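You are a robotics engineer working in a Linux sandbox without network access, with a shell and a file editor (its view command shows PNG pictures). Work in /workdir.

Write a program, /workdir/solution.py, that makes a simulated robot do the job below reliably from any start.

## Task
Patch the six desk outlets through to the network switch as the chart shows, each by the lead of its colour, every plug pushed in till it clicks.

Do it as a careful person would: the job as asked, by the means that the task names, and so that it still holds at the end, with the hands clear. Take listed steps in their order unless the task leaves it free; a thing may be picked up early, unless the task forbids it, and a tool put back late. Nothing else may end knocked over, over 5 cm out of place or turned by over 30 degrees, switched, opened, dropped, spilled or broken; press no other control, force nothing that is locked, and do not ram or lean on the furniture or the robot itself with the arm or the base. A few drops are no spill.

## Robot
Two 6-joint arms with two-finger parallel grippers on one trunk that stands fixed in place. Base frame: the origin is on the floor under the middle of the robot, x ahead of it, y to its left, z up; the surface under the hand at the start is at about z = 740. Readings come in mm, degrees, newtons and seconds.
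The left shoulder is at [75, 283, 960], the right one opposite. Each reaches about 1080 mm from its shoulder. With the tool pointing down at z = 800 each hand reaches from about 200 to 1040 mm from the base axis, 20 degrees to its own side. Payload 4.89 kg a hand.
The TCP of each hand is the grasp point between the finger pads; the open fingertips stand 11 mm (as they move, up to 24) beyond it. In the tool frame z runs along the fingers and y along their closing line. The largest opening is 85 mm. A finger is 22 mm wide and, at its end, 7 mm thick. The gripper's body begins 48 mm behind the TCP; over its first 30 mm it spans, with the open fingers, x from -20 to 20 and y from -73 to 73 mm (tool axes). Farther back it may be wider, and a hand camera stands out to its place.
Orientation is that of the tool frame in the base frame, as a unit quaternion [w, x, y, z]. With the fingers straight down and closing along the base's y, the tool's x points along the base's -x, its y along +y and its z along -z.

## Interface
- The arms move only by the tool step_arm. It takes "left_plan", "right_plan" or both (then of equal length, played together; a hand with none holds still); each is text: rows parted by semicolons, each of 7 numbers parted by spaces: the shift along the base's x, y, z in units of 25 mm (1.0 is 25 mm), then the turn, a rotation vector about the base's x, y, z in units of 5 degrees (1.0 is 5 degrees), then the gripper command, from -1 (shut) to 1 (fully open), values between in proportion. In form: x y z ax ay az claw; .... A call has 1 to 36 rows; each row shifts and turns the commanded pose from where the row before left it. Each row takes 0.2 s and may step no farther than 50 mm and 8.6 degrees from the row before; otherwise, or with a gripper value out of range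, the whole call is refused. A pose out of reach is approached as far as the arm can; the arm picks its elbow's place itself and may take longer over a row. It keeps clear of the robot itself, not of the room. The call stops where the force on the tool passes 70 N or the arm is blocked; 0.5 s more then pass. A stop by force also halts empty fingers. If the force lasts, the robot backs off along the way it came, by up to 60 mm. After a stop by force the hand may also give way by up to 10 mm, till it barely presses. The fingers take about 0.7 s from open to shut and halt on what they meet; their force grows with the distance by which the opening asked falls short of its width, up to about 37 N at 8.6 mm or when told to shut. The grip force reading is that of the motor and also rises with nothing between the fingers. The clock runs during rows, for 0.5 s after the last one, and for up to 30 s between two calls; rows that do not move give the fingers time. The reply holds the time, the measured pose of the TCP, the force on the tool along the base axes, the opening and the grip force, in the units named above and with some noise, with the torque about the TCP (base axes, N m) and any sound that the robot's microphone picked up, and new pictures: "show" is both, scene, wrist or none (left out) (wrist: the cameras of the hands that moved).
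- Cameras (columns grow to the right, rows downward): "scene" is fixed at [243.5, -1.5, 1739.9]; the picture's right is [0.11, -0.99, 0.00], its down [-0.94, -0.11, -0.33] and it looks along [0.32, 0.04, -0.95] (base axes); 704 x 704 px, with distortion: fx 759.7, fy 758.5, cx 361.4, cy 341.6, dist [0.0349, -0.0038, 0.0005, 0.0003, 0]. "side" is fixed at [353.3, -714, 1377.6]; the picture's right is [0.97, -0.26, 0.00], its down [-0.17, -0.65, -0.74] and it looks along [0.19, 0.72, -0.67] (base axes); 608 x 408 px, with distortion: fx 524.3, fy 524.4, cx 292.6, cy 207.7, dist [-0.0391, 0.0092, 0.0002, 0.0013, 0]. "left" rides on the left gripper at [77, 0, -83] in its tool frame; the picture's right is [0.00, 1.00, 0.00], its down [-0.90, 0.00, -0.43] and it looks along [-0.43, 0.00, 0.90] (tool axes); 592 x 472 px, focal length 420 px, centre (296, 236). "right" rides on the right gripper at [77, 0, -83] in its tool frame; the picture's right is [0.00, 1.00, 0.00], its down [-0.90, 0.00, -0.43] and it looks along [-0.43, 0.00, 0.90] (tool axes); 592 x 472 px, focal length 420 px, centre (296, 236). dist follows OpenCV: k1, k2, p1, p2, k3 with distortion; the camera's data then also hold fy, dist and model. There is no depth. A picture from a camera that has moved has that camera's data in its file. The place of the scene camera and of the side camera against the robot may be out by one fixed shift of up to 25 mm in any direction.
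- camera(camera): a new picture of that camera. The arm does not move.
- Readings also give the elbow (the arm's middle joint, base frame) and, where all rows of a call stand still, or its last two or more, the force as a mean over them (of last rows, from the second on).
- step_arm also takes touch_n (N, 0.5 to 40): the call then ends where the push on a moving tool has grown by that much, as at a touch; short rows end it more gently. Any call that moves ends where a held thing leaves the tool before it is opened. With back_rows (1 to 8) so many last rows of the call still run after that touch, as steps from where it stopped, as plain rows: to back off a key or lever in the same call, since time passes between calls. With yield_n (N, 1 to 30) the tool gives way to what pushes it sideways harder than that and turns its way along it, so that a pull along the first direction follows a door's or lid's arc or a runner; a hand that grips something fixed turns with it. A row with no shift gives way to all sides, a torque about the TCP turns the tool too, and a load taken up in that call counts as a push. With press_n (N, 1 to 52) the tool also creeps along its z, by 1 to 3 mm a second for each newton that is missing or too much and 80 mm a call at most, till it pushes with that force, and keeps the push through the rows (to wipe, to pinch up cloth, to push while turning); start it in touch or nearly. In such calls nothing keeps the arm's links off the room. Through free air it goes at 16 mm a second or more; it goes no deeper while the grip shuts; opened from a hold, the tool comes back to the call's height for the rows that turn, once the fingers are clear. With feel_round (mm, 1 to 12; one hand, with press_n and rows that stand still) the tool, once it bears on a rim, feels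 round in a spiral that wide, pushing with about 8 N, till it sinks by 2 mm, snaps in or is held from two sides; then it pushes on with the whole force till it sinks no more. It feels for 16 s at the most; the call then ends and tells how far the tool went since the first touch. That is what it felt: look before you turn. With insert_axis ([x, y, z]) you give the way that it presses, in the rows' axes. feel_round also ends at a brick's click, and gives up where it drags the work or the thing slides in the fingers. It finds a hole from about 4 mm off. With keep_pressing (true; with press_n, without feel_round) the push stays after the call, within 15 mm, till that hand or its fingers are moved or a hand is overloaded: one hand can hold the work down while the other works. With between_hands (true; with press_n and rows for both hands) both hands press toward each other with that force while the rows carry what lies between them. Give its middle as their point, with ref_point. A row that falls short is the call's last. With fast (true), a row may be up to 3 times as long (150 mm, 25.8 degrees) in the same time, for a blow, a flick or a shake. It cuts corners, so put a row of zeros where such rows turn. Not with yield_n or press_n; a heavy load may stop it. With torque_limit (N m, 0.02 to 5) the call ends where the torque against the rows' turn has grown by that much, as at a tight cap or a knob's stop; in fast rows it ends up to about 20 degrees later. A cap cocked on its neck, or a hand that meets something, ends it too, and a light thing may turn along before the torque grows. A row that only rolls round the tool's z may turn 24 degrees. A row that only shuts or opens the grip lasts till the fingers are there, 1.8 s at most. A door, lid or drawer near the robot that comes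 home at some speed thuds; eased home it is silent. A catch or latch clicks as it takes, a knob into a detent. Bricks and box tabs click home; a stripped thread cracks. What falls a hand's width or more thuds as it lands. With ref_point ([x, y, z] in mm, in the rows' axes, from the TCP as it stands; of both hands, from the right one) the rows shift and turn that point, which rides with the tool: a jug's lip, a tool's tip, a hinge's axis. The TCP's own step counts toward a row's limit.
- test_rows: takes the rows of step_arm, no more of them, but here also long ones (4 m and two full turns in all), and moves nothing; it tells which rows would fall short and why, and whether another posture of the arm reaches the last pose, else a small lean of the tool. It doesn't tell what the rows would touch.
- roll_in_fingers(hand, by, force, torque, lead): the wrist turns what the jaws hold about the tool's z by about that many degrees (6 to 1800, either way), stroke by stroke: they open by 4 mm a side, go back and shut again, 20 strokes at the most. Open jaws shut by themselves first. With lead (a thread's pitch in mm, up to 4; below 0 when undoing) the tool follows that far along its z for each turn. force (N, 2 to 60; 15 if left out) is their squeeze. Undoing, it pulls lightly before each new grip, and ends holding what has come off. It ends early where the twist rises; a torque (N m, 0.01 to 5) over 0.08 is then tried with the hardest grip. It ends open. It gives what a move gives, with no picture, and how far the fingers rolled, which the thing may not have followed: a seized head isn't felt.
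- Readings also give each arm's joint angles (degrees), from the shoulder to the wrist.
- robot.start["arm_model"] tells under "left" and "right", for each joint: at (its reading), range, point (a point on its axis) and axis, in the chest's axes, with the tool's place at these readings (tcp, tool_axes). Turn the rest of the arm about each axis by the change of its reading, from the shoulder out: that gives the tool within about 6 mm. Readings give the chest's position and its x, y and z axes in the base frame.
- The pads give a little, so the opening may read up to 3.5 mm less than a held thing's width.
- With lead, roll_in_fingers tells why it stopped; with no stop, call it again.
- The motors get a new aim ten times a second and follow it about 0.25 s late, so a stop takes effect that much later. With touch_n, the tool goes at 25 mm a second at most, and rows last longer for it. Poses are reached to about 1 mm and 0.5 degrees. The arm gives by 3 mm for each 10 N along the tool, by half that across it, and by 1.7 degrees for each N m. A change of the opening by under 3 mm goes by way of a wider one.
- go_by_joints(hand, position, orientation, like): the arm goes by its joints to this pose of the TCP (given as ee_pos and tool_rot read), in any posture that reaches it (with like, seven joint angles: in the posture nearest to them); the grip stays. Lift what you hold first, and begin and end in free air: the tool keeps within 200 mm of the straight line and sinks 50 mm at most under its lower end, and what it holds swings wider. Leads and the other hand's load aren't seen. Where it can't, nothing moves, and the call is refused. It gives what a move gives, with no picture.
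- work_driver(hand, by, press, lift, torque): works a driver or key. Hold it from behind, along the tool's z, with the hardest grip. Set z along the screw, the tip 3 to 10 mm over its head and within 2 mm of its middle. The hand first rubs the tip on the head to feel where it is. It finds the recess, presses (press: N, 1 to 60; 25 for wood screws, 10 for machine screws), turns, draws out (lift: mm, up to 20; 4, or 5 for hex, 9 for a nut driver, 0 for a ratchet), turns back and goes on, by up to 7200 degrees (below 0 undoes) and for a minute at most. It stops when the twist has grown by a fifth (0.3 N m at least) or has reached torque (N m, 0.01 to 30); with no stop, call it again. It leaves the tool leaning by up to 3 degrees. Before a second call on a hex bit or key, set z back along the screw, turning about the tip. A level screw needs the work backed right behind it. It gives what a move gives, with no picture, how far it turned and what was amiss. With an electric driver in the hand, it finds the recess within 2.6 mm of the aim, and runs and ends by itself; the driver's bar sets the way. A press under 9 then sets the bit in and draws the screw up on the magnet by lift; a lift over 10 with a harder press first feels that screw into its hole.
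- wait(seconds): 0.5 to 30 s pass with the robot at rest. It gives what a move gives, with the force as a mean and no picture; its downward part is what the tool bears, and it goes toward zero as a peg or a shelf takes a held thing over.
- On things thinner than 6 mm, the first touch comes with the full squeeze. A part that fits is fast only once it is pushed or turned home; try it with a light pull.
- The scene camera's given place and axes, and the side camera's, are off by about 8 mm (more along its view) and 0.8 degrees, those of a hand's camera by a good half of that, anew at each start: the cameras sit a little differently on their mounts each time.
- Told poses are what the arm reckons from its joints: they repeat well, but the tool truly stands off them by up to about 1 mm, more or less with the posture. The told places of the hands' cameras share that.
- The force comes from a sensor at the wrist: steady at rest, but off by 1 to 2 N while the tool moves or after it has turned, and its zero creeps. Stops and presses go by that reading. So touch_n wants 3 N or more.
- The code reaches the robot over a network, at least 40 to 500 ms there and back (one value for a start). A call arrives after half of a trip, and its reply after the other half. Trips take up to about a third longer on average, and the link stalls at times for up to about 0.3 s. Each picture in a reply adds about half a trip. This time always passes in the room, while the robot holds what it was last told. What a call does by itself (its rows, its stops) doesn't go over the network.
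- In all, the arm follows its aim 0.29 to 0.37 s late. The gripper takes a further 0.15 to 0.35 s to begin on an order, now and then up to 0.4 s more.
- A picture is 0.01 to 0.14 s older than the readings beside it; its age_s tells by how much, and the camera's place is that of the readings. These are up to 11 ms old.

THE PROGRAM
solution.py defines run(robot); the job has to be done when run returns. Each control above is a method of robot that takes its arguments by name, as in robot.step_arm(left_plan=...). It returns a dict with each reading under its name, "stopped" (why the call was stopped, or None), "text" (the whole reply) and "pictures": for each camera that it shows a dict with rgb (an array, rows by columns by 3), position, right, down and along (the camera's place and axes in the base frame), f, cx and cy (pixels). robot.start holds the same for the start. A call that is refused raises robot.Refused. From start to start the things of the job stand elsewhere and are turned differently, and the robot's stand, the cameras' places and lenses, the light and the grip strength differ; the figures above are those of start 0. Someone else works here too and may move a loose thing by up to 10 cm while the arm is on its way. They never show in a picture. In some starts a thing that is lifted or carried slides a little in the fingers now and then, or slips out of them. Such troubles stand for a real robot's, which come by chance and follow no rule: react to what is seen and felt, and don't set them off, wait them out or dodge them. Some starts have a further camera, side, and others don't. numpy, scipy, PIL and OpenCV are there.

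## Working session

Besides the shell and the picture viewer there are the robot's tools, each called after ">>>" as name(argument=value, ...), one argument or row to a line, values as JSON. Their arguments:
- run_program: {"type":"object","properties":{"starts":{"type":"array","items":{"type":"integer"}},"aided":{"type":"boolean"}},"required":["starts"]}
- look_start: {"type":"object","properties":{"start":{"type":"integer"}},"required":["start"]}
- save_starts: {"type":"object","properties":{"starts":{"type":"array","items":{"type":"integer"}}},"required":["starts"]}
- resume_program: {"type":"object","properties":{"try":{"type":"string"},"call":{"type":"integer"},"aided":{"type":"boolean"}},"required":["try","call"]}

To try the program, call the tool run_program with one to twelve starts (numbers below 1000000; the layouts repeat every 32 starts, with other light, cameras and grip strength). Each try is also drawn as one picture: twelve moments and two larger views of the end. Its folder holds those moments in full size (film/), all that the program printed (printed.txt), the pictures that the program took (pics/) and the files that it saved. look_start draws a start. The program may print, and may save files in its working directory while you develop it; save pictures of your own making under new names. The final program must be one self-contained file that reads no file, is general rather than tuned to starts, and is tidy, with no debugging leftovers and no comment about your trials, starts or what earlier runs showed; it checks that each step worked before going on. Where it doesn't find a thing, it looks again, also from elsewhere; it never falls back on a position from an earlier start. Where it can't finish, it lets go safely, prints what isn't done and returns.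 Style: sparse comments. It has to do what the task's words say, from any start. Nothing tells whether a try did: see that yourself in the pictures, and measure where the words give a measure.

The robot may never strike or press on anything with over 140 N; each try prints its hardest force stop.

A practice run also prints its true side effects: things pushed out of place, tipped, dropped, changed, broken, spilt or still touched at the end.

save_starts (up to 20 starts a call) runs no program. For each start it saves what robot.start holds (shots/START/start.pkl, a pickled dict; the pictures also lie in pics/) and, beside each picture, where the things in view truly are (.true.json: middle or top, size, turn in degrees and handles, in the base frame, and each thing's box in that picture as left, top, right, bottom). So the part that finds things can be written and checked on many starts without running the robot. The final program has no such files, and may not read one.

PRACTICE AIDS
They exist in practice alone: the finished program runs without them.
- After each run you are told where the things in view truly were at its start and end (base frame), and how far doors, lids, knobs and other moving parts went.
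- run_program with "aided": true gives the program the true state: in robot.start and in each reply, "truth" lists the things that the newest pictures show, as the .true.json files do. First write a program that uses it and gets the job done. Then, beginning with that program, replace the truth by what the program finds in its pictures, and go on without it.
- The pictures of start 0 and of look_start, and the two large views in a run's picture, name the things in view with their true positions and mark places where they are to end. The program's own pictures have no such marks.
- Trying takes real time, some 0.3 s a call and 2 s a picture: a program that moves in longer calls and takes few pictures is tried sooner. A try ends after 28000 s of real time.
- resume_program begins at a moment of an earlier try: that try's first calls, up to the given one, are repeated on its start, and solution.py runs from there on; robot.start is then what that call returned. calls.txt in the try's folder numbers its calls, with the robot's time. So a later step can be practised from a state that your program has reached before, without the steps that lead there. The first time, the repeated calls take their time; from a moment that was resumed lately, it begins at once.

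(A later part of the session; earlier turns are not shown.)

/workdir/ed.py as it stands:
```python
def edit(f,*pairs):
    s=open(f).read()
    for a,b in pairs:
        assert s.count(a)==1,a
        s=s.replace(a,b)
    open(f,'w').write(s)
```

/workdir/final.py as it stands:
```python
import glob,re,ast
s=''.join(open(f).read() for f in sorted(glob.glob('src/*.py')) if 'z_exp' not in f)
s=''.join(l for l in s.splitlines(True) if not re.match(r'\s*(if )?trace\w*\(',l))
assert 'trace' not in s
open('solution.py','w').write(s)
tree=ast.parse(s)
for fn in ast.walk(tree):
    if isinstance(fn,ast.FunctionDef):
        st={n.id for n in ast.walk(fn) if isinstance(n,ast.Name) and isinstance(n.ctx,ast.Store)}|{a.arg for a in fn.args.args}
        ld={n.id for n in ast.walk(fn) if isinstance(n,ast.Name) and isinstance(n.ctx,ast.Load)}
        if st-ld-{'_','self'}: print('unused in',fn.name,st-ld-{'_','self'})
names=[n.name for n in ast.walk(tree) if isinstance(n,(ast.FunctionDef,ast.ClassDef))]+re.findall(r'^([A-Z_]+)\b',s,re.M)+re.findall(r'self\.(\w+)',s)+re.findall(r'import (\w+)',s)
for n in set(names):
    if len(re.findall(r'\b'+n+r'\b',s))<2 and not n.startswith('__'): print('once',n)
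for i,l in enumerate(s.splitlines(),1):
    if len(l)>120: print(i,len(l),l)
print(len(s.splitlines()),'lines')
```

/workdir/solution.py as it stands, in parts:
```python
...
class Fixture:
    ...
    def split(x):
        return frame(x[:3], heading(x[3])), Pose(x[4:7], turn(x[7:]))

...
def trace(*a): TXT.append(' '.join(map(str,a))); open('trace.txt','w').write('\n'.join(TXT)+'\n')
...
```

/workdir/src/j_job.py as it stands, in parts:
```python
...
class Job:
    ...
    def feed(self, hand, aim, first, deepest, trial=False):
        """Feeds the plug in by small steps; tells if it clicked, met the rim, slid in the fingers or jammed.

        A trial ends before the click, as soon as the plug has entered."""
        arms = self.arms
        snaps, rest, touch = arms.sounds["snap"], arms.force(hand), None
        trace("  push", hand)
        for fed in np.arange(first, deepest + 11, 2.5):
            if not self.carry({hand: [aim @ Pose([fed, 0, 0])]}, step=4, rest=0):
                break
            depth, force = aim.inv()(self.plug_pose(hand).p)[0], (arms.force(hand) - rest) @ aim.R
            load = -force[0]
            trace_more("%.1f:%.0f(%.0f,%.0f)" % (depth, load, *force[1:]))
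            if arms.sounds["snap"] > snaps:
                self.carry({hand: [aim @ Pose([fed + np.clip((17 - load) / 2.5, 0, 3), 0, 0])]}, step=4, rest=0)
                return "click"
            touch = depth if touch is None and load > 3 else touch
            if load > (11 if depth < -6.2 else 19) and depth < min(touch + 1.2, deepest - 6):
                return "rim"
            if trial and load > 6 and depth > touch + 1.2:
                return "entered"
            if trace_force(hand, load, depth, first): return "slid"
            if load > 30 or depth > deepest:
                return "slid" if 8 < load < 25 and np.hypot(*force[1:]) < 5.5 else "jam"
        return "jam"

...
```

>>> run_program(
  starts=[47,83,66,37,38,55,70,76],
)

```text
start 47: the program ran to its end; ended at 792 s after 406 calls; force stops 0; side effects: none; picture: runs/041_start47/film.png
truly, at the start (base frame, mm): patch lead middle [670.0, 29.0, 746.0]; patch plug middle [692.0, 294.0, 747.0], turned 53.0 degrees; patch plug middle [651.0, -236.0, 747.0], turned -97.0 degrees; patch lead middle [402.0, 4.0, 743.0]; patch plug middle [448.0, 266.0, 745.0], turned 170.0 degrees; patch plug middle [358.0, -257.0, 745.0], turned -10.0 degrees; patch lead middle [667.0, 74.0, 745.0]; patch plug middle [645.0, 337.0, 745.0], turned -173.0 degrees; patch plug middle [666.0, -189.0, 745.0], turned -3.0 degrees; patch lead middle [673.0, 130.0, 745.0]; patch plug middle [658.0, 394.0, 745.0], turned -177.0 degrees; patch plug middle [699.0, -132.0, 745.0], turned 8.0 degrees; patch lead middle [603.0, 87.0, 743.0]; patch plug middle [580.0, 351.0, 745.0], turned -175.0 degrees; patch plug middle [625.0, -177.0, 745.0], turned 5.0 degrees; patch lead middle [479.0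, 100.0, 743.0]
truly, at the end (base frame, mm): patch lead middle [637.0, 142.0, 784.0]; patch plug middle [734.0, 3.0, 787.0], turned -91.0 degrees; patch plug middle [697.0, 264.0, 787.0], turned 88.0 degrees; patch lead middle [656.0, 149.0, 793.0]; patch plug middle [697.0, 316.0, 786.0], turned 90.0 degrees; patch plug middle [734.0, -32.0, 787.0], turned -89.0 degrees; patch lead middle [637.0, 60.0, 789.0]; patch plug middle [734.0, -68.0, 787.0], turned -89.0 degrees; patch plug middle [697.0, 185.0, 787.0], turned 93.0 degrees; patch lead middle [649.0, 70.0, 798.0]; patch plug middle [697.0, 239.0, 787.0], turned 87.0 degrees; patch plug middle [734.0, -102.0, 787.0], turned -90.0 degrees; patch lead middle [639.0, 0.0, 788.0]; patch plug middle [697.0, 134.0, 787.0], turned 90.0 degrees; patch plug middle [734.0, -137.0, 787.0], turned -89.0 degrees; patch lead middle [664.0, 18.0, 811.0]
The lead slipped out of the right hand.
The purple plug sits badly in the left hand, and is to be taken anew.
All six leads are patched, and every plug has clicked in.
END t=792 {'snap': 12, 'pop': 0} {}

start 83: the program ran to its end; ended at 690 s after 407 calls; force stops 0; side effects: none; picture: runs/041_start83/film.png
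truly, at the start (base frame, mm): patch lead middle [594.0, -40.0, 743.0]; patch plug middle [618.0, 225.0, 745.0], turned 176.0 degrees; patch plug middle [561.0, -303.0, 745.0], turned -7.0 degrees; patch lead middle [545.0, 94.0, 743.0]; patch plug middle [544.0, 359.0, 745.0], turned -180.0 degrees; patch plug middle [547.0, -171.0, 745.0], turned 0.0 degrees; patch lead middle [685.0, -28.0, 743.0]; patch plug middle [726.0, 234.0, 745.0], turned 172.0 degrees; patch plug middle [643.0, -290.0, 745.0], turned -10.0 degrees; patch lead middle [587.0, 32.0, 745.0]; patch plug middle [581.0, 296.0, 745.0], turned 0.0 degrees; patch plug middle [596.0, -233.0, 745.0], turned -180.0 degrees; patch lead middle [726.0, 87.0, 743.0]; patch plug middle [743.0, 352.0, 745.0], turned 176.0 degrees; patch plug middle [709.0, -177.0, 745.0], turned -4.0 degrees; patch lead middle [639.0, 86.0, 743.0]
truly, at the end (base frame, mm): patch lead middle [690.0, 95.0, 784.0]; patch plug middle [784.0, -47.0, 787.0], turned -90.0 degrees; patch plug middle [747.0, 214.0, 787.0], turned 88.0 degrees; patch lead middle [699.0, 100.0, 792.0]; patch plug middle [747.0, 266.0, 787.0], turned 90.0 degrees; patch plug middle [783.0, -82.0, 787.0], turned -90.0 degrees; patch lead middle [687.0, 16.0, 786.0]; patch plug middle [784.0, -118.0, 787.0], turned -90.0 degrees; patch plug middle [747.0, 135.0, 787.0], turned 94.0 degrees; patch lead middle [694.0, 20.0, 786.0]; patch plug middle [784.0, -153.0, 787.0], turned -89.0 degrees; patch plug middle [747.0, 189.0, 787.0], turned 87.0 degrees; patch lead middle [685.0, -51.0, 790.0]; patch plug middle [747.0, 84.0, 787.0], turned 90.0 degrees; patch plug middle [784.0, -188.0, 787.0], turned -89.0 degrees; patch lead middle [715.0,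 -25.0, 809.0]
The purple plug sits badly in the left hand, and is to be taken anew.
All six leads are patched, and every plug has clicked in.
END t=690 {'snap': 12, 'pop': 0} {}

start 66: the program ran to its end; ended at 679 s after 416 calls; force stops 0; side effects: none; picture: runs/041_start66/film.png
truly, at the start (base frame, mm): patch lead middle [645.0, 30.0, 744.0]; patch plug middle [605.0, 291.0, 745.0], turned -162.0 degrees; patch plug middle [687.0, -231.0, 746.0], turned 16.0 degrees; patch lead middle [446.0, -99.0, 744.0]; patch plug middle [425.0, 166.0, 745.0], turned -175.0 degrees; patch plug middle [468.0, -362.0, 746.0], turned 6.0 degrees; patch lead middle [662.0, -92.0, 743.0]; patch plug middle [658.0, 173.0, 745.0], turned -179.0 degrees; patch plug middle [667.0, -357.0, 745.0], turned 1.0 degrees; patch lead middle [565.0, -6.0, 743.0]; patch plug middle [572.0, 259.0, 745.0], turned 179.0 degrees; patch plug middle [559.0, -271.0, 745.0], turned -1.0 degrees; patch lead middle [603.0, -84.0, 745.0]; patch plug middle [688.0, 165.0, 746.0], turned 153.0 degrees; patch plug middle [563.0, -343.0, 745.0], turned -5.0 degrees; patch lead middle [487.0, -64.0, 743.0]
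truly, at the end (base frame, mm): patch lead middle [636.0, 40.0, 786.0]; patch plug middle [734.0, -97.0, 787.0], turned -90.0 degrees; patch plug middle [697.0, 164.0, 787.0], turned 88.0 degrees; patch lead middle [653.0, 48.0, 795.0]; patch plug middle [697.0, 216.0, 787.0], turned 91.0 degrees; patch plug middle [733.0, -132.0, 787.0], turned -90.0 degrees; patch lead middle [633.0, -41.0, 787.0]; patch plug middle [734.0, -167.0, 787.0], turned -89.0 degrees; patch plug middle [697.0, 85.0, 787.0], turned 94.0 degrees; patch lead middle [657.0, -31.0, 806.0]; patch plug middle [734.0, -203.0, 787.0], turned -90.0 degrees; patch plug middle [697.0, 139.0, 787.0], turned 87.0 degrees; patch lead middle [635.0, -94.0, 788.0]; patch plug middle [734.0, -238.0, 787.0], turned -90.0 degrees; patch plug middle [697.0, 34.0, 787.0], turned 91.0 degrees; patch lead middle [663.0, -75.0, 809.0]
The lead slipped out of the left hand.
All six leads are patched, and every plug has clicked in.
END t=679 {'snap': 12, 'pop': 0} {}

start 37: the program ran to its end; ended at 710 s after 388 calls; force stops 0; side effects: none; picture: runs/041_start37/film.png
truly, at the start (base frame, mm): patch lead middle [724.0, -74.0, 744.0]; patch plug middle [758.0, 189.0, 745.0], turned 173.0 degrees; patch plug middle [674.0, -333.0, 746.0], turned -21.0 degrees; patch lead middle [521.0, -148.0, 743.0]; patch plug middle [523.0, 117.0, 745.0], turned 180.0 degrees; patch plug middle [521.0, -413.0, 745.0], turned 0.0 degrees; patch lead middle [792.0, -72.0, 743.0]; patch plug middle [823.0, 190.0, 745.0], turned -180.0 degrees; patch plug middle [739.0, -330.0, 745.0], turned -9.0 degrees; patch lead middle [775.0, -199.0, 744.0]; patch plug middle [775.0, 66.0, 745.0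], turned 178.0 degrees; patch plug middle [782.0, -464.0, 745.0], turned 0.0 degrees; patch lead middle [702.0, -172.0, 743.0]; patch plug middle [711.0, 93.0, 745.0], turned 178.0 degrees; patch plug middle [693.0, -436.0, 745.0], turned -4.0 degrees; patch lead middle [624.0, -199.0, 743.0]
truly, at the end (base frame, mm): patch lead middle [729.0, -57.0, 788.0]; patch plug middle [797.0, 65.0, 787.0], turned 88.0 degrees; patch plug middle [833.0, -197.0, 787.0], turned -91.0 degrees; patch lead middle [757.0, -49.0, 794.0]; patch plug middle [797.0, 116.0, 787.0], turned 91.0 degrees; patch plug middle [833.0, -232.0, 787.0], turned -90.0 degrees; patch lead middle [735.0, -138.0, 790.0]; patch plug middle [833.0, -267.0, 787.0], turned -90.0 degrees; patch plug middle [797.0, -15.0, 787.0], turned 94.0 degrees; patch lead middle [748.0, -131.0, 801.0]; patch plug middle [833.0, -302.0, 787.0], turned -90.0 degrees; patch plug middle [797.0, 39.0, 787.0], turned 86.0 degrees; patch lead middle [729.0, -195.0, 790.0]; patch plug middle [833.0, -337.0, 787.0], turned -90.0 degrees; patch plug middle [797.0, -66.0, 787.0], turned 90.0 degrees; patch lead middle [758.0, -175.0, 810.0]
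All six leads are patched, and every plug has clicked in.
END t=710 {'snap': 12, 'pop': 0} {}

start 38: the program ran to its end; ended at 567 s after 325 calls; force stops 0; side effects: none; picture: runs/041_start38/film.png
truly, at the start (base frame, mm): patch lead middle [605.0, 32.0, 743.0]; patch plug middle [628.0, 296.0, 745.0], turned 175.0 degrees; patch plug middle [582.0, -232.0, 745.0], turned -5.0 degrees; patch lead middle [423.0, -79.0, 743.0]; patch plug middle [440.0, 186.0, 745.0], turned 176.0 degrees; patch plug middle [407.0, -343.0, 745.0], turned -4.0 degrees; patch lead middle [670.0, 32.0, 744.0]; patch plug middle [688.0, 295.0, 745.0], turned -177.0 degrees; patch plug middle [641.0, -230.0, 745.0], turned -3.0 degrees; patch lead middle [555.0, -21.0, 743.0]; patch plug middle [553.0, 244.0, 745.0], turned -180.0 degrees; patch plug middle [558.0, -286.0, 745.0], turned 0.0 degrees; patch lead middle [665.0, -42.0, 743.0]; patch plug middle [654.0, 222.0, 745.0], turned -175.0 degrees; patch plug middle [652.0, -307.0, 745.0], turned -6.0 degrees; patch lead middle [511.0, -42.0, 743.0]
truly, at the end (base frame, mm): patch lead middle [630.0, 40.0, 784.0]; patch plug middle [697.0, 164.0, 787.0], turned 88.0 degrees; patch plug middle [734.0, -97.0, 787.0], turned -91.0 degrees; patch lead middle [662.0, 48.0, 795.0]; patch plug middle [697.0, 216.0, 787.0], turned 91.0 degrees; patch plug middle [734.0, -132.0, 787.0], turned -90.0 degrees; patch lead middle [629.0, -32.0, 786.0]; patch plug middle [697.0, 85.0, 787.0], turned 95.0 degrees; patch plug middle [733.0, -167.0, 787.0], turned -89.0 degrees; patch lead middle [649.0, -28.0, 800.0]; patch plug middle [697.0, 139.0, 787.0], turned 85.0 degrees; patch plug middle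 [733.0, -202.0, 787.0], turned -90.0 degrees; patch lead middle [632.0, -95.0, 789.0]; patch plug middle [734.0, -237.0, 787.0], turned -90.0 degrees; patch plug middle [697.0, 34.0, 787.0], turned 90.0 degrees; patch lead middle [661.0, -75.0, 811.0]
All six leads are patched, and every plug has clicked in.
END t=567 {'snap': 12, 'pop': 0} {}

start 55: the program ran to its end; ended at 703 s after 399 calls; force stops 0; side effects: none; picture: runs/041_start55/film.png
truly, at the start (base frame, mm): patch lead middle [783.0, -138.0, 745.0]; patch plug middle [895.0, -135.0, 748.0], turned 5.0 degrees; patch plug middle [717.0, -358.0, 747.0], turned -7.0 degrees; patch lead middle [552.0, 20.0, 743.0]; patch plug middle [551.0, 285.0, 745.0], turned -180.0 degrees; patch plug middle [553.0, -245.0, 745.0], turned 0.0 degrees; patch lead middle [768.0, -3.0, 743.0]; patch plug middle [777.0, 261.0, 745.0], turned 179.0 degrees; patch plug middle [760.0, -268.0, 745.0], turned -2.0 degrees; patch lead middle [658.0, -23.0, 743.0]; patch plug middle [670.0, 241.0, 745.0], turned 177.0 degrees; patch plug middle [646.0, -288.0, 745.0], turned -3.0 degrees; patch lead middle [714.0, 27.0, 743.0]; patch plug middle [718.0, 292.0, 745.0], turned -179.0 degrees; patch plug middle [678.0, -234.0, 745.0], turned -14.0 degrees; patch lead middle [521.0, -98.0, 743.0]
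truly, at the end (base frame, mm): patch lead middle [732.0, 41.0, 790.0]; patch plug middle [833.0, -97.0, 787.0], turned -90.0 degrees; patch plug middle [797.0, 165.0, 787.0], turned 87.0 degrees; patch lead middle [758.0, 43.0, 801.0]; patch plug middle [833.0, -132.0, 787.0], turned -90.0 degrees; patch plug middle [797.0, 216.0, 787.0], turned 90.0 degrees; patch lead middle [733.0, -39.0, 790.0]; patch plug middle [833.0, -167.0, 787.0], turned -89.0 degrees; patch plug middle [797.0, 85.0, 787.0], turned 93.0 degrees; patch lead middle [745.0, -29.0, 800.0]; patch plug middle [797.0, 138.0, 787.0], turned 88.0 degrees; patch plug middle [833.0, -202.0, 787.0], turned -90.0 degrees; patch lead middle [733.0, -101.0, 790.0]; patch plug middle [797.0, 34.0, 787.0], turned 90.0 degrees; patch plug middle [833.0, -237.0, 787.0], turned -90.0 degrees; patch lead middle [760.0, -82.0, 813.0]
The lead slipped out of the right hand.
All six leads are patched, and every plug has clicked in.
END t=703 {'snap': 12, 'pop': 0} {}

start 70: the program ran to its end; ended at 602 s after 339 calls; force stops 0; side effects: none; picture: runs/041_start70/film.png
truly, at the start (base frame, mm): patch lead middle [605.0, 32.0, 743.0]; patch plug middle [628.0, 296.0, 745.0], turned 175.0 degrees; patch plug middle [582.0, -232.0, 745.0], turned -5.0 degrees; patch lead middle [423.0, -79.0, 743.0]; patch plug middle [440.0, 186.0, 745.0], turned 176.0 degrees; patch plug middle [407.0, -343.0, 745.0], turned -4.0 degrees; patch lead middle [670.0, 32.0, 744.0]; patch plug middle [688.0, 295.0, 745.0], turned -177.0 degrees; patch plug middle [641.0, -230.0, 745.0], turned -3.0 degrees; patch lead middle [555.0, -21.0, 743.0]; patch plug middle [553.0, 244.0, 745.0],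 turned -180.0 degrees; patch plug middle [558.0, -286.0, 745.0], turned 0.0 degrees; patch lead middle [665.0, -42.0, 743.0]; patch plug middle [654.0, 222.0, 745.0], turned -175.0 degrees; patch plug middle [652.0, -307.0, 745.0], turned -6.0 degrees; patch lead middle [511.0, -42.0, 743.0]
truly, at the end (base frame, mm): patch lead middle [627.0, 40.0, 785.0]; patch plug middle [697.0, 164.0, 787.0], turned 89.0 degrees; patch plug middle [733.0, -97.0, 787.0], turned -90.0 degrees; patch lead middle [658.0, 49.0, 796.0]; patch plug middle [697.0, 216.0, 787.0], turned 90.0 degrees; patch plug middle [733.0, -132.0, 787.0], turned -89.0 degrees; patch lead middle [629.0, -32.0, 786.0]; patch plug middle [697.0, 85.0, 787.0], turned 93.0 degrees; patch plug middle [733.0, -167.0, 787.0], turned -89.0 degrees; patch lead middle [645.0, -28.0, 799.0]; patch plug middle [697.0, 139.0, 787.0], turned 87.0 degrees; patch plug middle [733.0, -202.0, 787.0], turned -90.0 degrees; patch lead middle [630.0, -96.0, 789.0]; patch plug middle [734.0, -237.0, 787.0], turned -88.0 degrees; patch plug middle [696.0, 34.0, 787.0], turned 90.0 degrees; patch lead middle [659.0, -76.0, 810.0]
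All six leads are patched, and every plug has clicked in.
END t=602 {'snap': 12, 'pop': 0} {}

start 76: the program ran to its end; ended at 845 s after 444 calls; force stops 0; side effects: none; picture: runs/041_start76/film.png
truly, at the start (base frame, mm): patch lead middle [537.0, -42.0, 743.0]; patch plug middle [581.0, 219.0, 745.0], turned 173.0 degrees; patch plug middle [488.0, -302.0, 745.0], turned -11.0 degrees; patch lead middle [508.0, 93.0, 744.0]; patch plug middle [539.0, 355.0, 745.0], turned 172.0 degrees; patch plug middle [444.0, -161.0, 746.0], turned -23.0 degrees; patch lead middle [682.0, -1.0, 743.0]; patch plug middle [685.0, 264.0, 745.0], turned 180.0 degrees; patch plug middle [681.0, -266.0, 745.0], turned -1.0 degrees; patch lead middle [557.0, -29.0, 744.0]; patch plug middle [531.0, 235.0, 745.0], turned -172.0 degrees; patch plug middle [565.0, -294.0, 745.0], turned 0.0 degrees; patch lead middle [607.0, 49.0, 743.0]; patch plug middle [589.0, 313.0, 745.0], turned -176.0 degrees; patch plug middle [624.0, -215.0, 745.0], turned 4.0 degrees; patch lead middle [484.0, 10.0, 745.0]
truly, at the end (base frame, mm): patch lead middle [637.0, 91.0, 785.0]; patch plug middle [733.0, -47.0, 787.0], turned -91.0 degrees; patch plug middle [697.0, 215.0, 787.0], turned 87.0 degrees; patch lead middle [655.0, 99.0, 793.0]; patch plug middle [697.0, 266.0, 787.0], turned 90.0 degrees; patch plug middle [733.0, -82.0, 787.0], turned -90.0 degrees; patch lead middle [628.0, 10.0, 787.0]; patch plug middle [733.0, -117.0, 787.0], turned -90.0 degrees; patch plug middle [697.0, 135.0, 787.0], turned 93.0 degrees; patch lead middle [651.0, 22.0, 804.0]; patch plug middle [697.0, 189.0, 787.0], turned 87.0 degrees; patch plug middle [733.0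, -152.0, 787.0], turned -90.0 degrees; patch lead middle [631.0, -50.0, 788.0]; patch plug middle [697.0, 84.0, 787.0], turned 90.0 degrees; patch plug middle [733.0, -188.0, 787.0], turned -90.0 degrees; patch lead middle [658.0, -32.0, 810.0]
The lead slipped out of the left hand.
The orange plug sits badly in the left hand, and is to be taken anew.
All six leads are patched, and every plug has clicked in.
END t=844 {'snap': 12, 'pop': 0} {}
```

```bash
cd /workdir && python3 final.py && cp solution.py tmp/final_041.py && python3 - <<'E'
import glob,re,collections
C=collections.Counter()
for d in sorted(glob.glob('runs/041_start*')):
    L=open(d+'/trace.txt').read().splitlines(); seq=''
    for l in L+['---']:
        if l.startswith('  push '):
            w=[x for x in l.split()[2:] if x.isalpha()]; seq+=l.split()[1][0].upper()+(w[0][0] if w else '?')
        elif l.startswith('---') and seq: C[seq]+=1; seq=''
        if l.startswith('  ! ') and 'as much as was asked' not in l and 'None []' not in l: print(d[-2:],l[:110])
print(C)
E
grep -h "entered" runs/041_start*/trace.txt | awk '{print $(NF-1)}' | sed 's/(.*//' | sort -t: -k1,1n | tr '\n' ' '; echo; grep -hE -B4 "^--- " runs/041_start76/trace.txt | grep -E "in hand|lost" | cut -c1-100
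```

```text
once numpy
1315 lines
37   ! test 126 left hand would fall short: row 4, 6, 8 (row 4: joint 3 at its end (1 is at the shoulder); short 
37   ! test 332 left hand would fall short: row 4, 6, 8 (row 4: joint 3 at its end (1 is at the shoulder); short 
47   ! test 31 right hand would fall short: row 1, 2, 5, 7 (row 1: joint 3 at its end (1 is at the shoulder); sho
47   ! call 160 stopped in row 9 (right hand): the held thing left the tool; the commanded pose is now the measur
55   ! call 195 stopped in row 10 (right hand): the held thing left the tool; the commanded pose is now the measu
66   ! call 288 stopped in row 11 (left hand): the held thing left the tool; the commanded pose is now the measur
76   ! call 48 stopped in row 9 (left hand): the held thing left the tool; the commanded pose is now the measured
83   ! test 210 right hand would fall short: row 23, 24, 25 (row 23: joint 3 at its end (1 is at the shoulder); s
Counter({'LeRcLc': 43, 'LeRrRcLc': 2, 'LeRsRpLc': 2, 'LrLeRcLc': 1})
-6.4:10 -6.3:10 -6.1:14 -6.1:8 -5.6:13 -5.5:9 -5.4:12 -5.3:12 -5.3:13 -5.2:12 -5.2:12 -5.2:13 -5.1:11 -5.1:12 -5.1:13 -5.0:11 -5.0:12 -5.0:12 -5.0:13 -5.0:13 -4.9:10 -4.9:12 -4.9:12 -4.9:12 -4.9:12 -4.9:13 -4.8:11 -4.8:11 -4.8:13 -4.8:13 -4.8:13 -4.7:11 -4.7:12 -4.6:10 -4.6:10 -4.6:11 -4.6:12 -4.4:11 -4.4:12 -4.4:12 -4.4:13 -4.3:10 -4.3:11 -4.3:11 -4.3:13 -4.1:15 -3.7:14 -3.2:15 
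  lost left
  in hand [-0.7  0.4 -0.1 -2.5 -0.2] 17
  in hand [ -0.1   0.1   1.1 -14.1  -0.2] 59
```

```bash
cd /workdir && python3 - <<'E'
from ed import edit
edit('src/j_job.py',
("if trial and load > 6 and depth > touch + 1.2:","if trial and 6 < load < 18 and depth > max(touch + 1.2, -6.8):"),
)
E
python3 final.py && python3 -c "import solution" && rm -rf __pycache__ && cp solution.py tmp/final_042.py && sed -n '/def relax/,/def check_jacks/p' solution.py && grep -nE "open\(|pickle|trace|truth|#" solution.py
```

```text
once numpy
1315 lines
    def relax(self, hand):
        self.arms.move({hand: Pose(self.arms.pose(hand).p, self.arms.aim[hand].R)}, rest=0)

    def feed(self, hand, aim, first, deepest, trial=False):
        """Feeds the plug in by small steps; tells if it clicked, met the rim, slid in the fingers or jammed.

        A trial ends before the click, as soon as the plug has entered."""
        arms = self.arms
        snaps, rest, touch = arms.sounds["snap"], arms.force(hand), None
        for fed in np.arange(first, deepest + 11, 2.5):
            if not self.carry({hand: [aim @ Pose([fed, 0, 0])]}, step=4, rest=0):
                break
            depth, force = aim.inv()(self.plug_pose(hand).p)[0], (arms.force(hand) - rest) @ aim.R
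            load = -force[0]
            if arms.sounds["snap"] > snaps:
                self.carry({hand: [aim @ Pose([fed + np.clip((17 - load) / 2.5, 0, 3), 0, 0])]}, step=4, rest=0)
                return "click"
            touch = depth if touch is None and load > 3 else touch
            if load > (11 if depth < -6.2 else 19) and depth < min(touch + 1.2, deepest - 6):
                return "rim"
            if trial and 6 < load < 18 and depth > max(touch + 1.2, -6.8):
                return "entered"
            if load > 30 or depth > deepest:
                return "slid" if 8 < load < 25 and np.hypot(*force[1:]) < 5.5 else "jam"
        return "jam"

    def push(self, hand, aim, trial):
        """Pushes a plug in; where the fingers slide on it, they take the cable and push it on by its back."""
        if not self.carry({hand: [aim @ Pose([-13, 0, 0])]}, step=12, rest=2):
            return "jam"
        outcome = self.feed(hand, aim, -6, 1, trial)
        if outcome == "slid":
            self.relax(hand)
            self.arms.move({}, {hand: 17.5}, rest=3)
            self.held[hand] = Pose([-14, 0, 0]) @ self.held[hand]
            self.carry({hand: [aim @ Pose([-5, 0, 0])]}, step=8, rest=2)
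            self.arms.move({}, {hand: SHUT}, rest=3)
            outcome = "pushed home" if self.feed(hand, aim, -2.5, 10) == "click" else "stuck"
        if outcome not in ("click", "pushed home") and hand in self.held:
            self.carry({hand: [aim @ Pose([-13, 0, 0])]}, step=8, rest=0)
        return outcome

    def seat(self, colour, hand, trial):
        """Tries the plug at the jack's measured place and then round it; returns whether it went in."""
        jack, jams = self.jack(colour, hand), 0
        for peck in PECKS:
            outcome = self.push(hand, jack @ Pose(self.offset[hand] + SIDE[hand] * peck), trial)
            if outcome == "entered" and hand in self.held:
                self.held[hand] = Pose(SIDE[hand] * peck) @ self.held[hand]
                return True
            if outcome == "click" and hand in self.held:
                found = jack.inv()(self.plug_pose(hand).p)
                self.offset[hand][1:] += np.clip(found - self.offset[hand], -1.5, 1.5)[1:] / 2
            if outcome in ("click", "pushed home"):
                self.loose[colour].remove(hand)
                self.relax(hand)
                self.let_go({hand: 21.0})
                return True
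            jams += outcome == "jam"
            if hand not in self.held or outcome == "stuck" or jams > 2:
                break
            if outcome == "jam" and not self.check_holds(colour, [hand], 1.5):
                break
        return False

    def patch(self, colour, grasps):
        """Tries the switch end before the outlet end is seated, since a lead is easily taken anew only while free."""
        if not self.take(grasps):
            return False
        if self.bring_to_jacks(colour) and self.check_holds(colour, grasps, 3):
            for hand, trial in [("left", True)] * (len(grasps) == 2) + [("right", False), ("left", False)]:
                if hand in self.loose[colour] and not (hand in self.held and self.seat(colour, hand, trial)):
                    print("The %s plug did not go into %s, and is to be taken anew." % (colour, GOALS[hand]))
                    break
        self.put_down(colour)
        return True

    def check_jacks(self):
172:# Middle and half width of each lead colour's hue, and its least saturation.
806:# Distance, yaw and forward lean of the looks at each fixture.
```

>>> run_program(
  starts=[200,201,202,203,204,205,206,207,208,209],
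)

```text
start 200: the program ran to its end; ended at 799 s after 428 calls; force stops 0; side effects: none; picture: runs/042_start200/film.png
truly, at the start (base frame, mm): patch lead middle [576.0, 19.0, 743.0]; patch plug middle [574.0, 282.0, 745.0], turned -169.0 degrees; patch plug middle [570.0, -245.0, 745.0], turned 1.0 degrees; patch lead middle [453.0, -7.0, 746.0]; patch plug middle [449.0, 258.0, 745.0], turned -177.0 degrees; patch plug middle [473.0, -270.0, 746.0], turned 10.0 degrees; patch lead middle [635.0, -92.0, 743.0]; patch plug middle [655.0, 172.0, 745.0], turned 174.0 degrees; patch plug middle [624.0, -357.0, 745.0], turned -2.0 degrees; patch lead middle [576.0, -80.0, 745.0]; patch plug middle [545.0, 182.0, 745.0], turned -170.0 degrees; patch plug middle [592.0, -345.0, 745.0], turned 2.0 degrees; patch lead middle [620.0, 5.0, 743.0]; patch plug middle [639.0, 269.0, 745.0], turned 177.0 degrees; patch plug middle [601.0, -260.0, 745.0], turned -4.0 degrees; patch lead middle [464.0, -54.0, 744.0]
truly, at the end (base frame, mm): patch lead middle [640.0, 42.0, 785.0]; patch plug middle [734.0, -97.0, 787.0], turned -90.0 degrees; patch plug middle [697.0, 165.0, 787.0], turned 87.0 degrees; patch lead middle [652.0, 49.0, 794.0]; patch plug middle [696.0, 216.0, 788.0], turned 90.0 degrees; patch plug middle [734.0, -132.0, 787.0], turned -89.0 degrees; patch lead middle [635.0, -39.0, 788.0]; patch plug middle [734.0, -167.0, 787.0], turned -90.0 degrees; patch plug middle [697.0, 86.0, 787.0], turned 92.0 degrees; patch lead middle [655.0, -32.0, 806.0]; patch plug middle [734.0, -202.0, 787.0], turned -89.0 degrees; patch plug middle [697.0, 139.0, 787.0], turned 88.0 degrees; patch lead middle [635.0, -100.0, 788.0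]; patch plug middle [697.0, 34.0, 787.0], turned 90.0 degrees; patch plug middle [734.0, -237.0, 787.0], turned -89.0 degrees; patch lead middle [664.0, -83.0, 809.0]
All six leads are patched, and every plug has clicked in.

start 201: the program ran to its end; ended at 587 s after 351 calls; force stops 0; side effects: none; picture: runs/042_start201/film.png
truly, at the start (base frame, mm): patch lead middle [581.0, -38.0, 743.0]; patch plug middle [581.0, 227.0, 745.0], turned -180.0 degrees; patch plug middle [581.0, -303.0, 745.0], turned 0.0 degrees; patch lead middle [453.0, -12.0, 745.0]; patch plug middle [405.0, 248.0, 745.0], turned -172.0 degrees; patch plug middle [545.0, -256.0, 752.0], turned 33.0 degrees; patch lead middle [651.0, -18.0, 743.0]; patch plug middle [659.0, 247.0, 745.0], turned 178.0 degrees; patch plug middle [644.0, -283.0, 745.0], turned -2.0 degrees; patch lead middle [548.0, -42.0, 743.0]; patch plug middle [548.0, 223.0, 745.0], turned 180.0 degrees; patch plug middle [548.0, -307.0, 745.0], turned 0.0 degrees; patch lead middle [617.0, 30.0, 743.0]; patch plug middle [619.0, 295.0, 745.0], turned 180.0 degrees; patch plug middle [615.0, -235.0, 745.0], turned 0.0 degrees; patch lead middle [485.0, -97.0, 743.0]
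truly, at the end (base frame, mm): patch lead middle [632.0, 41.0, 788.0]; patch plug middle [697.0, 165.0, 787.0], turned 86.0 degrees; patch plug middle [733.0, -97.0, 787.0], turned -90.0 degrees; patch lead middle [663.0, 49.0, 794.0]; patch plug middle [697.0, 216.0, 787.0], turned 90.0 degrees; patch plug middle [733.0, -132.0, 787.0], turned -89.0 degrees; patch lead middle [636.0, -39.0, 789.0]; patch plug middle [734.0, -167.0, 787.0], turned -90.0 degrees; patch plug middle [697.0, 85.0, 787.0], turned 93.0 degrees; patch lead middle [648.0, -31.0, 800.0]; patch plug middle [733.0, -202.0, 787.0], turned -90.0 degrees; patch plug middle [697.0, 139.0, 787.0], turned 88.0 degrees; patch lead middle [632.0, -101.0, 790.0]; patch plug middle [697.0, 34.0, 787.0], turned 90.0 degrees; patch plug middle [733.0, -237.0, 787.0], turned -90.0 degrees; patch lead middle [661.0, -76.0, 810.0]
All six leads are patched, and every plug has clicked in.

start 202: the program ran to its end; ended at 663 s after 368 calls; force stops 0; side effects: none; picture: runs/042_start202/film.png
truly, at the start (base frame, mm): patch lead middle [572.0, 7.0, 745.0]; patch plug middle [668.0, 251.0, 746.0], turned 152.0 degrees; patch plug middle [526.0, -252.0, 745.0], turned -2.0 degrees; patch lead middle [446.0, 48.0, 743.0]; patch plug middle [414.0, 312.0, 745.0], turned -173.0 degrees; patch plug middle [478.0, -215.0, 745.0], turned 7.0 degrees; patch lead middle [657.0, -46.0, 743.0]; patch plug middle [667.0, 219.0, 745.0], turned 177.0 degrees; patch plug middle [650.0, -311.0, 745.0], turned -2.0 degrees; patch lead middle [565.0, 42.0, 743.0]; patch plug middle [557.0, 306.0, 745.0], turned -176.0 degrees; patch plug middle [553.0, -222.0, 745.0], turned -3.0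 degrees; patch lead middle [605.0, 49.0, 743.0]; patch plug middle [620.0, 314.0, 745.0], turned 174.0 degrees; patch plug middle [593.0, -215.0, 745.0], turned -1.0 degrees; patch lead middle [616.0, -13.0, 743.0]
truly, at the end (base frame, mm): patch lead middle [635.0, 91.0, 786.0]; patch plug middle [734.0, -47.0, 787.0], turned -90.0 degrees; patch plug middle [697.0, 214.0, 787.0], turned 88.0 degrees; patch lead middle [653.0, 98.0, 795.0]; patch plug middle [697.0, 266.0, 787.0], turned 90.0 degrees; patch plug middle [734.0, -82.0, 787.0], turned -89.0 degrees; patch lead middle [632.0, 9.0, 787.0]; patch plug middle [734.0, -118.0, 787.0], turned -88.0 degrees; patch plug middle [697.0, 135.0, 787.0], turned 93.0 degrees; patch lead middle [654.0, 20.0, 805.0]; patch plug middle [697.0, 189.0, 787.0], turned 88.0 degrees; patch plug middle [734.0, -152.0, 787.0], turned -90.0 degrees; patch lead middle [632.0, -44.0, 788.0]; patch plug middle [733.0, -188.0, 787.0], turned -89.0 degrees; patch plug middle [697.0, 84.0, 787.0], turned 90.0 degrees; patch lead middle [660.0, -25.0, 809.0]
All six leads are patched, and every plug has clicked in.

start 203: the program ran to its end; ended at 800 s after 471 calls; force stops 0; side effects: none; picture: runs/042_start203/film.png
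truly, at the start (base frame, mm): patch lead middle [653.0, -50.0, 743.0]; patch plug middle [631.0, 214.0, 745.0], turned -175.0 degrees; patch plug middle [675.0, -314.0, 745.0], turned 5.0 degrees; patch lead middle [462.0, -36.0, 743.0]; patch plug middle [516.0, 224.0, 745.0], turned 168.0 degrees; patch plug middle [408.0, -295.0, 745.0], turned -12.0 degrees; patch lead middle [696.0, 63.0, 743.0]; patch plug middle [693.0, 328.0, 745.0], turned -179.0 degrees; patch plug middle [700.0, -202.0, 745.0], turned 1.0 degrees; patch lead middle [610.0, -10.0, 743.0]; patch plug middle [596.0, 254.0, 745.0], turned -177.0 degrees; patch plug middle [624.0, -275.0, 745.0], turned 3.0 degrees; patch lead middle [666.0, 9.0, 743.0]; patch plug middle [645.0, 273.0, 745.0], turned -176.0 degrees; patch plug middle [686.0, -255.0, 745.0], turned 4.0 degrees; patch lead middle [576.0, 1.0, 743.0]
truly, at the end (base frame, mm): patch lead middle [684.0, 91.0, 785.0]; patch plug middle [783.0, -47.0, 787.0], turned -90.0 degrees; patch plug middle [747.0, 214.0, 787.0], turned 88.0 degrees; patch lead middle [701.0, 100.0, 794.0]; patch plug middle [747.0, 266.0, 787.0], turned 90.0 degrees; patch plug middle [783.0, -82.0, 787.0], turned -90.0 degrees; patch lead middle [679.0, 18.0, 785.0]; patch plug middle [747.0, 135.0, 787.0], turned 94.0 degrees; patch plug middle [783.0, -117.0, 787.0], turned -92.0 degrees; patch lead middle [701.0, 20.0, 799.0]; patch plug middle [783.0, -152.0, 787.0], turned -89.0 degrees; patch plug middle [747.0, 189.0, 787.0], turned 87.0 degrees; patch lead middle [681.0, -44.0, 786.0]; patch plug middle [783.0, -187.0, 787.0], turned -90.0 degrees; patch plug middle [747.0, 84.0, 787.0], turned 90.0 degrees; patch lead middle [708.0, -23.0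, 807.0]
The red plug did not go into its outlet, and is to be taken anew.
All six leads are patched, and every plug has clicked in.

start 204: the program ran to its end; ended at 684 s after 374 calls; force stops 0; side effects: none; picture: runs/042_start204/film.png
truly, at the start (base frame, mm): patch lead middle [537.0, -42.0, 743.0]; patch plug middle [581.0, 219.0, 745.0], turned 173.0 degrees; patch plug middle [488.0, -302.0, 745.0], turned -11.0 degrees; patch lead middle [508.0, 93.0, 744.0]; patch plug middle [539.0, 355.0, 745.0], turned 172.0 degrees; patch plug middle [444.0, -161.0, 746.0], turned -23.0 degrees; patch lead middle [682.0, -1.0, 743.0]; patch plug middle [685.0, 264.0, 745.0], turned 180.0 degrees; patch plug middle [681.0, -266.0, 745.0], turned -1.0 degrees; patch lead middle [557.0, -29.0, 744.0]; patch plug middle [531.0, 235.0, 745.0], turned -172.0 degrees; patch plug middle [565.0, -294.0, 745.0], turned 0.0 degrees; patch lead middle [607.0, 49.0, 743.0]; patch plug middle [589.0, 313.0, 745.0], turned -176.0 degrees; patch plug middle [624.0, -215.0, 745.0], turned 4.0 degrees; patch lead middle [484.0, 10.0, 745.0]
truly, at the end (base frame, mm): patch lead middle [632.0, 90.0, 790.0]; patch plug middle [733.0, -47.0, 787.0], turned -90.0 degrees; patch plug middle [697.0, 214.0, 787.0], turned 88.0 degrees; patch lead middle [663.0, 98.0, 795.0]; patch plug middle [697.0, 266.0, 787.0], turned 90.0 degrees; patch plug middle [733.0, -82.0, 787.0], turned -90.0 degrees; patch lead middle [628.0, 10.0, 787.0]; patch plug middle [733.0, -117.0, 787.0], turned -90.0 degrees; patch plug middle [697.0, 135.0, 787.0], turned 93.0 degrees; patch lead middle [647.0, 21.0, 803.0]; patch plug middle [697.0, 189.0, 787.0], turned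 87.0 degrees; patch plug middle [733.0, -152.0, 787.0], turned -90.0 degrees; patch lead middle [631.0, -51.0, 791.0]; patch plug middle [697.0, 84.0, 787.0], turned 90.0 degrees; patch plug middle [733.0, -187.0, 787.0], turned -90.0 degrees; patch lead middle [658.0, -33.0, 814.0]
All six leads are patched, and every plug has clicked in.

start 205: the program ran to its end; ended at 706 s after 389 calls; force stops 0; side effects: none; picture: runs/042_start205/film.png
truly, at the start (base frame, mm): patch lead middle [720.0, 67.0, 743.0]; patch plug middle [713.0, 332.0, 745.0], turned -178.0 degrees; patch plug middle [729.0, -198.0, 745.0], turned 3.0 degrees; patch lead middle [583.0, 72.0, 743.0]; patch plug middle [623.0, 334.0, 745.0], turned 172.0 degrees; patch plug middle [546.0, -190.0, 750.0], turned -8.0 degrees; patch lead middle [684.0, -39.0, 744.0]; patch plug middle [703.0, 224.0, 746.0], turned -179.0 degrees; patch plug middle [650.0, -301.0, 745.0], turned -6.0 degrees; patch lead middle [615.0, 21.0, 743.0]; patch plug middle [615.0, 285.0, 751.0], turned -180.0 degrees; patch plug middle [612.0, -245.0, 745.0], turned -1.0 degrees; patch lead middle [701.0, -4.0, 744.0]; patch plug middle [671.0, 259.0, 745.0], turned -174.0 degrees; patch plug middle [713.0, -268.0, 745.0], turned 0.0 degrees; patch lead middle [506.0, -37.0, 743.0]
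truly, at the end (base frame, mm): patch lead middle [685.0, 90.0, 789.0]; patch plug middle [784.0, -47.0, 787.0], turned -90.0 degrees; patch plug middle [747.0, 215.0, 787.0], turned 88.0 degrees; patch lead middle [704.0, 92.0, 802.0]; patch plug middle [783.0, -83.0, 787.0], turned -89.0 degrees; patch plug middle [747.0, 266.0, 787.0], turned 90.0 degrees; patch lead middle [684.0, 9.0, 788.0]; patch plug middle [784.0, -117.0, 787.0], turned -90.0 degrees; patch plug middle [747.0, 135.0, 787.0], turned 93.0 degrees; patch lead middle [704.0, 18.0, 806.0]; patch plug middle [784.0, -152.0, 787.0], turned -91.0 degrees; patch plug middle [747.0, 188.0, 787.0], turned 88.0 degrees; patch lead middle [682.0, -44.0, 788.0]; patch plug middle [784.0, -187.0, 787.0], turned -90.0 degrees; patch plug middle [747.0, 84.0, 788.0], turned 90.0 degrees; patch lead middle [711.0, -32.0, 811.0]
All six leads are patched, and every plug has clicked in.

start 206: the program ran to its end; ended at 711 s after 406 calls; force stops 0; side effects: none; picture: runs/042_start206/film.png
truly, at the start (base frame, mm): patch lead middle [686.0, -85.0, 743.0]; patch plug middle [709.0, 179.0, 745.0], turned 180.0 degrees; patch plug middle [643.0, -345.0, 745.0], turned -9.0 degrees; patch lead middle [494.0, -91.0, 743.0]; patch plug middle [465.0, 173.0, 745.0], turned -174.0 degrees; patch plug middle [524.0, -354.0, 745.0], turned 6.0 degrees; patch lead middle [708.0, -4.0, 747.0]; patch plug middle [728.0, 258.0, 745.0], turned -175.0 degrees; patch plug middle [643.0, -258.0, 747.0], turned -23.0 degrees; patch lead middle [656.0, -87.0, 745.0]; patch plug middle [607.0, 172.0, 745.0], turned -168.0 degrees; patch plug middle [705.0, -346.0, 746.0], turned 17.0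 degrees; patch lead middle [667.0, -14.0, 746.0]; patch plug middle [668.0, 251.0, 745.0], turned -179.0 degrees; patch plug middle [676.0, -278.0, 747.0], turned 8.0 degrees; patch lead middle [569.0, 23.0, 743.0]
truly, at the end (base frame, mm): patch lead middle [680.0, 36.0, 785.0]; patch plug middle [783.0, -97.0, 787.0], turned -91.0 degrees; patch plug middle [747.0, 165.0, 787.0], turned 86.0 degrees; patch lead middle [711.0, 48.0, 795.0]; patch plug middle [747.0, 216.0, 787.0], turned 90.0 degrees; patch plug middle [784.0, -132.0, 787.0], turned -89.0 degrees; patch lead middle [683.0, -42.0, 789.0]; patch plug middle [783.0, -168.0, 787.0], turned -90.0 degrees; patch plug middle [747.0, 85.0, 787.0], turned 93.0 degrees; patch lead middle [706.0, -28.0, 807.0]; patch plug middle [747.0, 139.0, 787.0], turned 87.0 degrees; patch plug middle [783.0, -203.0, 787.0], turned -90.0 degrees; patch lead middle [690.0, -100.0, 788.0]; patch plug middle [747.0, 34.0, 787.0], turned 90.0 degrees; patch plug middle [783.0, -237.0, 787.0], turned -94.0 degrees; patch lead middle [710.0, -82.0, 810.0]
All six leads are patched, and every plug has clicked in.

start 207: the program ran to its end; ended at 685 s after 351 calls; force stops 0; side effects: none; picture: runs/042_start207/film.png
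truly, at the start (base frame, mm): patch lead middle [670.0, 29.0, 746.0]; patch plug middle [692.0, 294.0, 747.0], turned 53.0 degrees; patch plug middle [651.0, -236.0, 747.0], turned -97.0 degrees; patch lead middle [402.0, 4.0, 743.0]; patch plug middle [448.0, 266.0, 745.0], turned 170.0 degrees; patch plug middle [358.0, -257.0, 745.0], turned -10.0 degrees; patch lead middle [667.0, 74.0, 745.0]; patch plug middle [645.0, 337.0, 745.0], turned -173.0 degrees; patch plug middle [666.0, -189.0, 745.0], turned -3.0 degrees; patch lead middle [673.0, 130.0, 745.0]; patch plug middle [658.0, 394.0, 745.0], turned -177.0 degrees; patch plug middle [699.0, -132.0, 745.0], turned 8.0 degrees; patch lead middle [603.0, 87.0, 743.0]; patch plug middle [580.0, 351.0, 745.0], turned -175.0 degrees; patch plug middle [625.0, -177.0, 745.0], turned 5.0 degrees; patch lead middle [479.0, 100.0, 743.0]
truly, at the end (base frame, mm): patch lead middle [637.0, 142.0, 785.0]; patch plug middle [734.0, 2.0, 787.0], turned -90.0 degrees; patch plug middle [697.0, 265.0, 787.0], turned 87.0 degrees; patch lead middle [656.0, 149.0, 794.0]; patch plug middle [697.0, 316.0, 787.0], turned 90.0 degrees; patch plug middle [733.0, -32.0, 787.0], turned -89.0 degrees; patch lead middle [636.0, 59.0, 789.0]; patch plug middle [734.0, -68.0, 787.0], turned -89.0 degrees; patch plug middle [697.0, 185.0, 787.0], turned 94.0 degrees; patch lead middle [649.0, 70.0, 799.0]; patch plug middle [697.0, 239.0, 787.0], turned 87.0 degrees; patch plug middle [734.0, -102.0, 787.0], turned -90.0 degrees; patch lead middle [636.0, -1.0, 789.0]; patch plug middle [697.0, 134.0, 787.0], turned 90.0 degrees; patch plug middle [734.0, -137.0, 787.0], turned -89.0 degrees; patch lead middle [664.0, 18.0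, 812.0]
All six leads are patched, and every plug has clicked in.

start 208: the program ran to its end; ended at 846 s after 408 calls; force stops 0; side effects: none; picture: runs/042_start208/film.png
truly, at the start (base frame, mm): patch lead middle [637.0, -197.0, 743.0]; patch plug middle [619.0, 68.0, 745.0], turned -176.0 degrees; patch plug middle [655.0, -461.0, 745.0], turned 4.0 degrees; patch lead middle [467.0, -144.0, 743.0]; patch plug middle [478.0, 121.0, 745.0], turned 178.0 degrees; patch plug middle [457.0, -409.0, 745.0], turned -2.0 degrees; patch lead middle [709.0, -126.0, 743.0]; patch plug middle [704.0, 139.0, 745.0], turned -179.0 degrees; patch plug middle [714.0, -391.0, 745.0], turned 1.0 degrees; patch lead middle [599.0, -140.0, 743.0]; patch plug middle [598.0, 125.0, 745.0], turned -180.0 degrees; patch plug middle [600.0, -405.0, 745.0], turned 0.0 degrees; patch lead middle [652.0, -118.0, 743.0]; patch plug middle [636.0, 146.0, 745.0], turned -177.0 degrees; patch plug middle [666.0, -383.0, 745.0], turned 3.0 degrees; patch lead middle [549.0, -189.0, 743.0]
truly, at the end (base frame, mm): patch lead middle [684.0, -60.0, 790.0]; patch plug middle [783.0, -197.0, 787.0], turned -90.0 degrees; patch plug middle [747.0, 64.0, 787.0], turned 89.0 degrees; patch lead middle [714.0, -52.0, 795.0]; patch plug middle [747.0, 116.0, 787.0], turned 90.0 degrees; patch plug middle [784.0, -233.0, 787.0], turned -89.0 degrees; patch lead middle [684.0, -140.0, 789.0]; patch plug middle [783.0, -268.0, 787.0], turned -90.0 degrees; patch plug middle [747.0, -15.0, 787.0], turned 94.0 degrees; patch lead middle [700.0, -132.0, 802.0]; patch plug middle [783.0, -303.0, 787.0], turned -90.0 degrees; patch plug middle [747.0, 39.0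, 787.0], turned 86.0 degrees; patch lead middle [683.0, -201.0, 789.0]; patch plug middle [747.0, -66.0, 787.0], turned 90.0 degrees; patch plug middle [783.0, -338.0, 787.0], turned -91.0 degrees; patch lead middle [711.0, -176.0, 811.0]
The lead slipped out of the right hand.
The lead slipped out of the right hand.
All six leads are patched, and every plug has clicked in.

start 209: the program ran to its end; ended at 700 s after 395 calls; force stops 0; side effects: none; picture: runs/042_start209/film.png
truly, at the start (base frame, mm): patch lead middle [631.0, -38.0, 743.0]; patch plug middle [631.0, 227.0, 745.0], turned -180.0 degrees; patch plug middle [631.0, -303.0, 745.0], turned 0.0 degrees; patch lead middle [485.0, -71.0, 743.0]; patch plug middle [491.0, 194.0, 745.0], turned 179.0 degrees; patch plug middle [481.0, -336.0, 745.0], turned -1.0 degrees; patch lead middle [728.0, -28.0, 743.0]; patch plug middle [740.0, 237.0, 745.0], turned 179.0 degrees; patch plug middle [716.0, -293.0, 745.0], turned -3.0 degrees; patch lead middle [588.0, -93.0, 743.0]; patch plug middle [598.0, 172.0, 745.0], turned 178.0 degrees; patch plug middle [578.0, -358.0, 745.0], turned -1.0 degrees; patch lead middle [689.0, -99.0, 743.0]; patch plug middle [732.0, 163.0, 750.0], turned 172.0 degrees; patch plug middle [642.0, -359.0, 745.0], turned -10.0 degrees; patch lead middle [513.0, 2.0, 744.0]
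truly, at the end (base frame, mm): patch lead middle [689.0, 39.0, 790.0]; patch plug middle [747.0, 165.0, 787.0], turned 88.0 degrees; patch plug middle [784.0, -97.0, 787.0], turned -91.0 degrees; patch lead middle [706.0, 42.0, 801.0]; patch plug middle [784.0, -132.0, 787.0], turned -92.0 degrees; patch plug middle [747.0, 216.0, 787.0], turned 90.0 degrees; patch lead middle [691.0, -42.0, 792.0]; patch plug middle [784.0, -167.0, 787.0], turned -89.0 degrees; patch plug middle [747.0, 85.0, 786.0], turned 94.0 degrees; patch lead middle [698.0, -31.0, 799.0]; patch plug middle [783.0, -202.0, 787.0], turned -90.0 degrees; patch plug middle [747.0, 139.0, 787.0], turned 86.0 degrees; patch lead middle [682.0, -95.0, 787.0]; patch plug middle [783.0, -237.0, 787.0], turned -90.0 degrees; patch plug middle [747.0, 34.0, 787.0], turned 90.0 degrees; patch lead middle [712.0, -82.0, 810.0]
The lead slipped out of the right hand.
All six leads are patched, and every plug has clicked in.
```

```bash
cd /workdir && cat > tmp/endm.py <<'E'
import sys,glob,cv2,numpy as np
tiles=[]
for d in sorted(glob.glob(f'runs/{sys.argv[1]}_start*')):
    row=[]
    for h in ('left','right'):
        f=sorted(glob.glob(f'{d}/pics/*_{h}.png'),key=lambda s:int(s.split('/')[-1].split('_')[0]))[-3]
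        im=cv2.imread(f)[165:305,125:465]; im=cv2.rotate(im,cv2.ROTATE_180) if False else im
        row.append(im)
    t=np.hstack(row); t=np.clip(t*(110/np.mean(t)),0,255).astype(np.uint8)
    cv2.putText(t,d.split('start')[1],(3,16),0,0.55,(255,255,255),2); tiles.append(t)
if len(tiles)%2: tiles.append(0*tiles[0])
cv2.imwrite('tmp/a.png',np.vstack([np.hstack(tiles[i:i+2]) for i in range(0,len(tiles),2)]))
E
python3 tmp/endm.py 042
```

```text
(no output)
```

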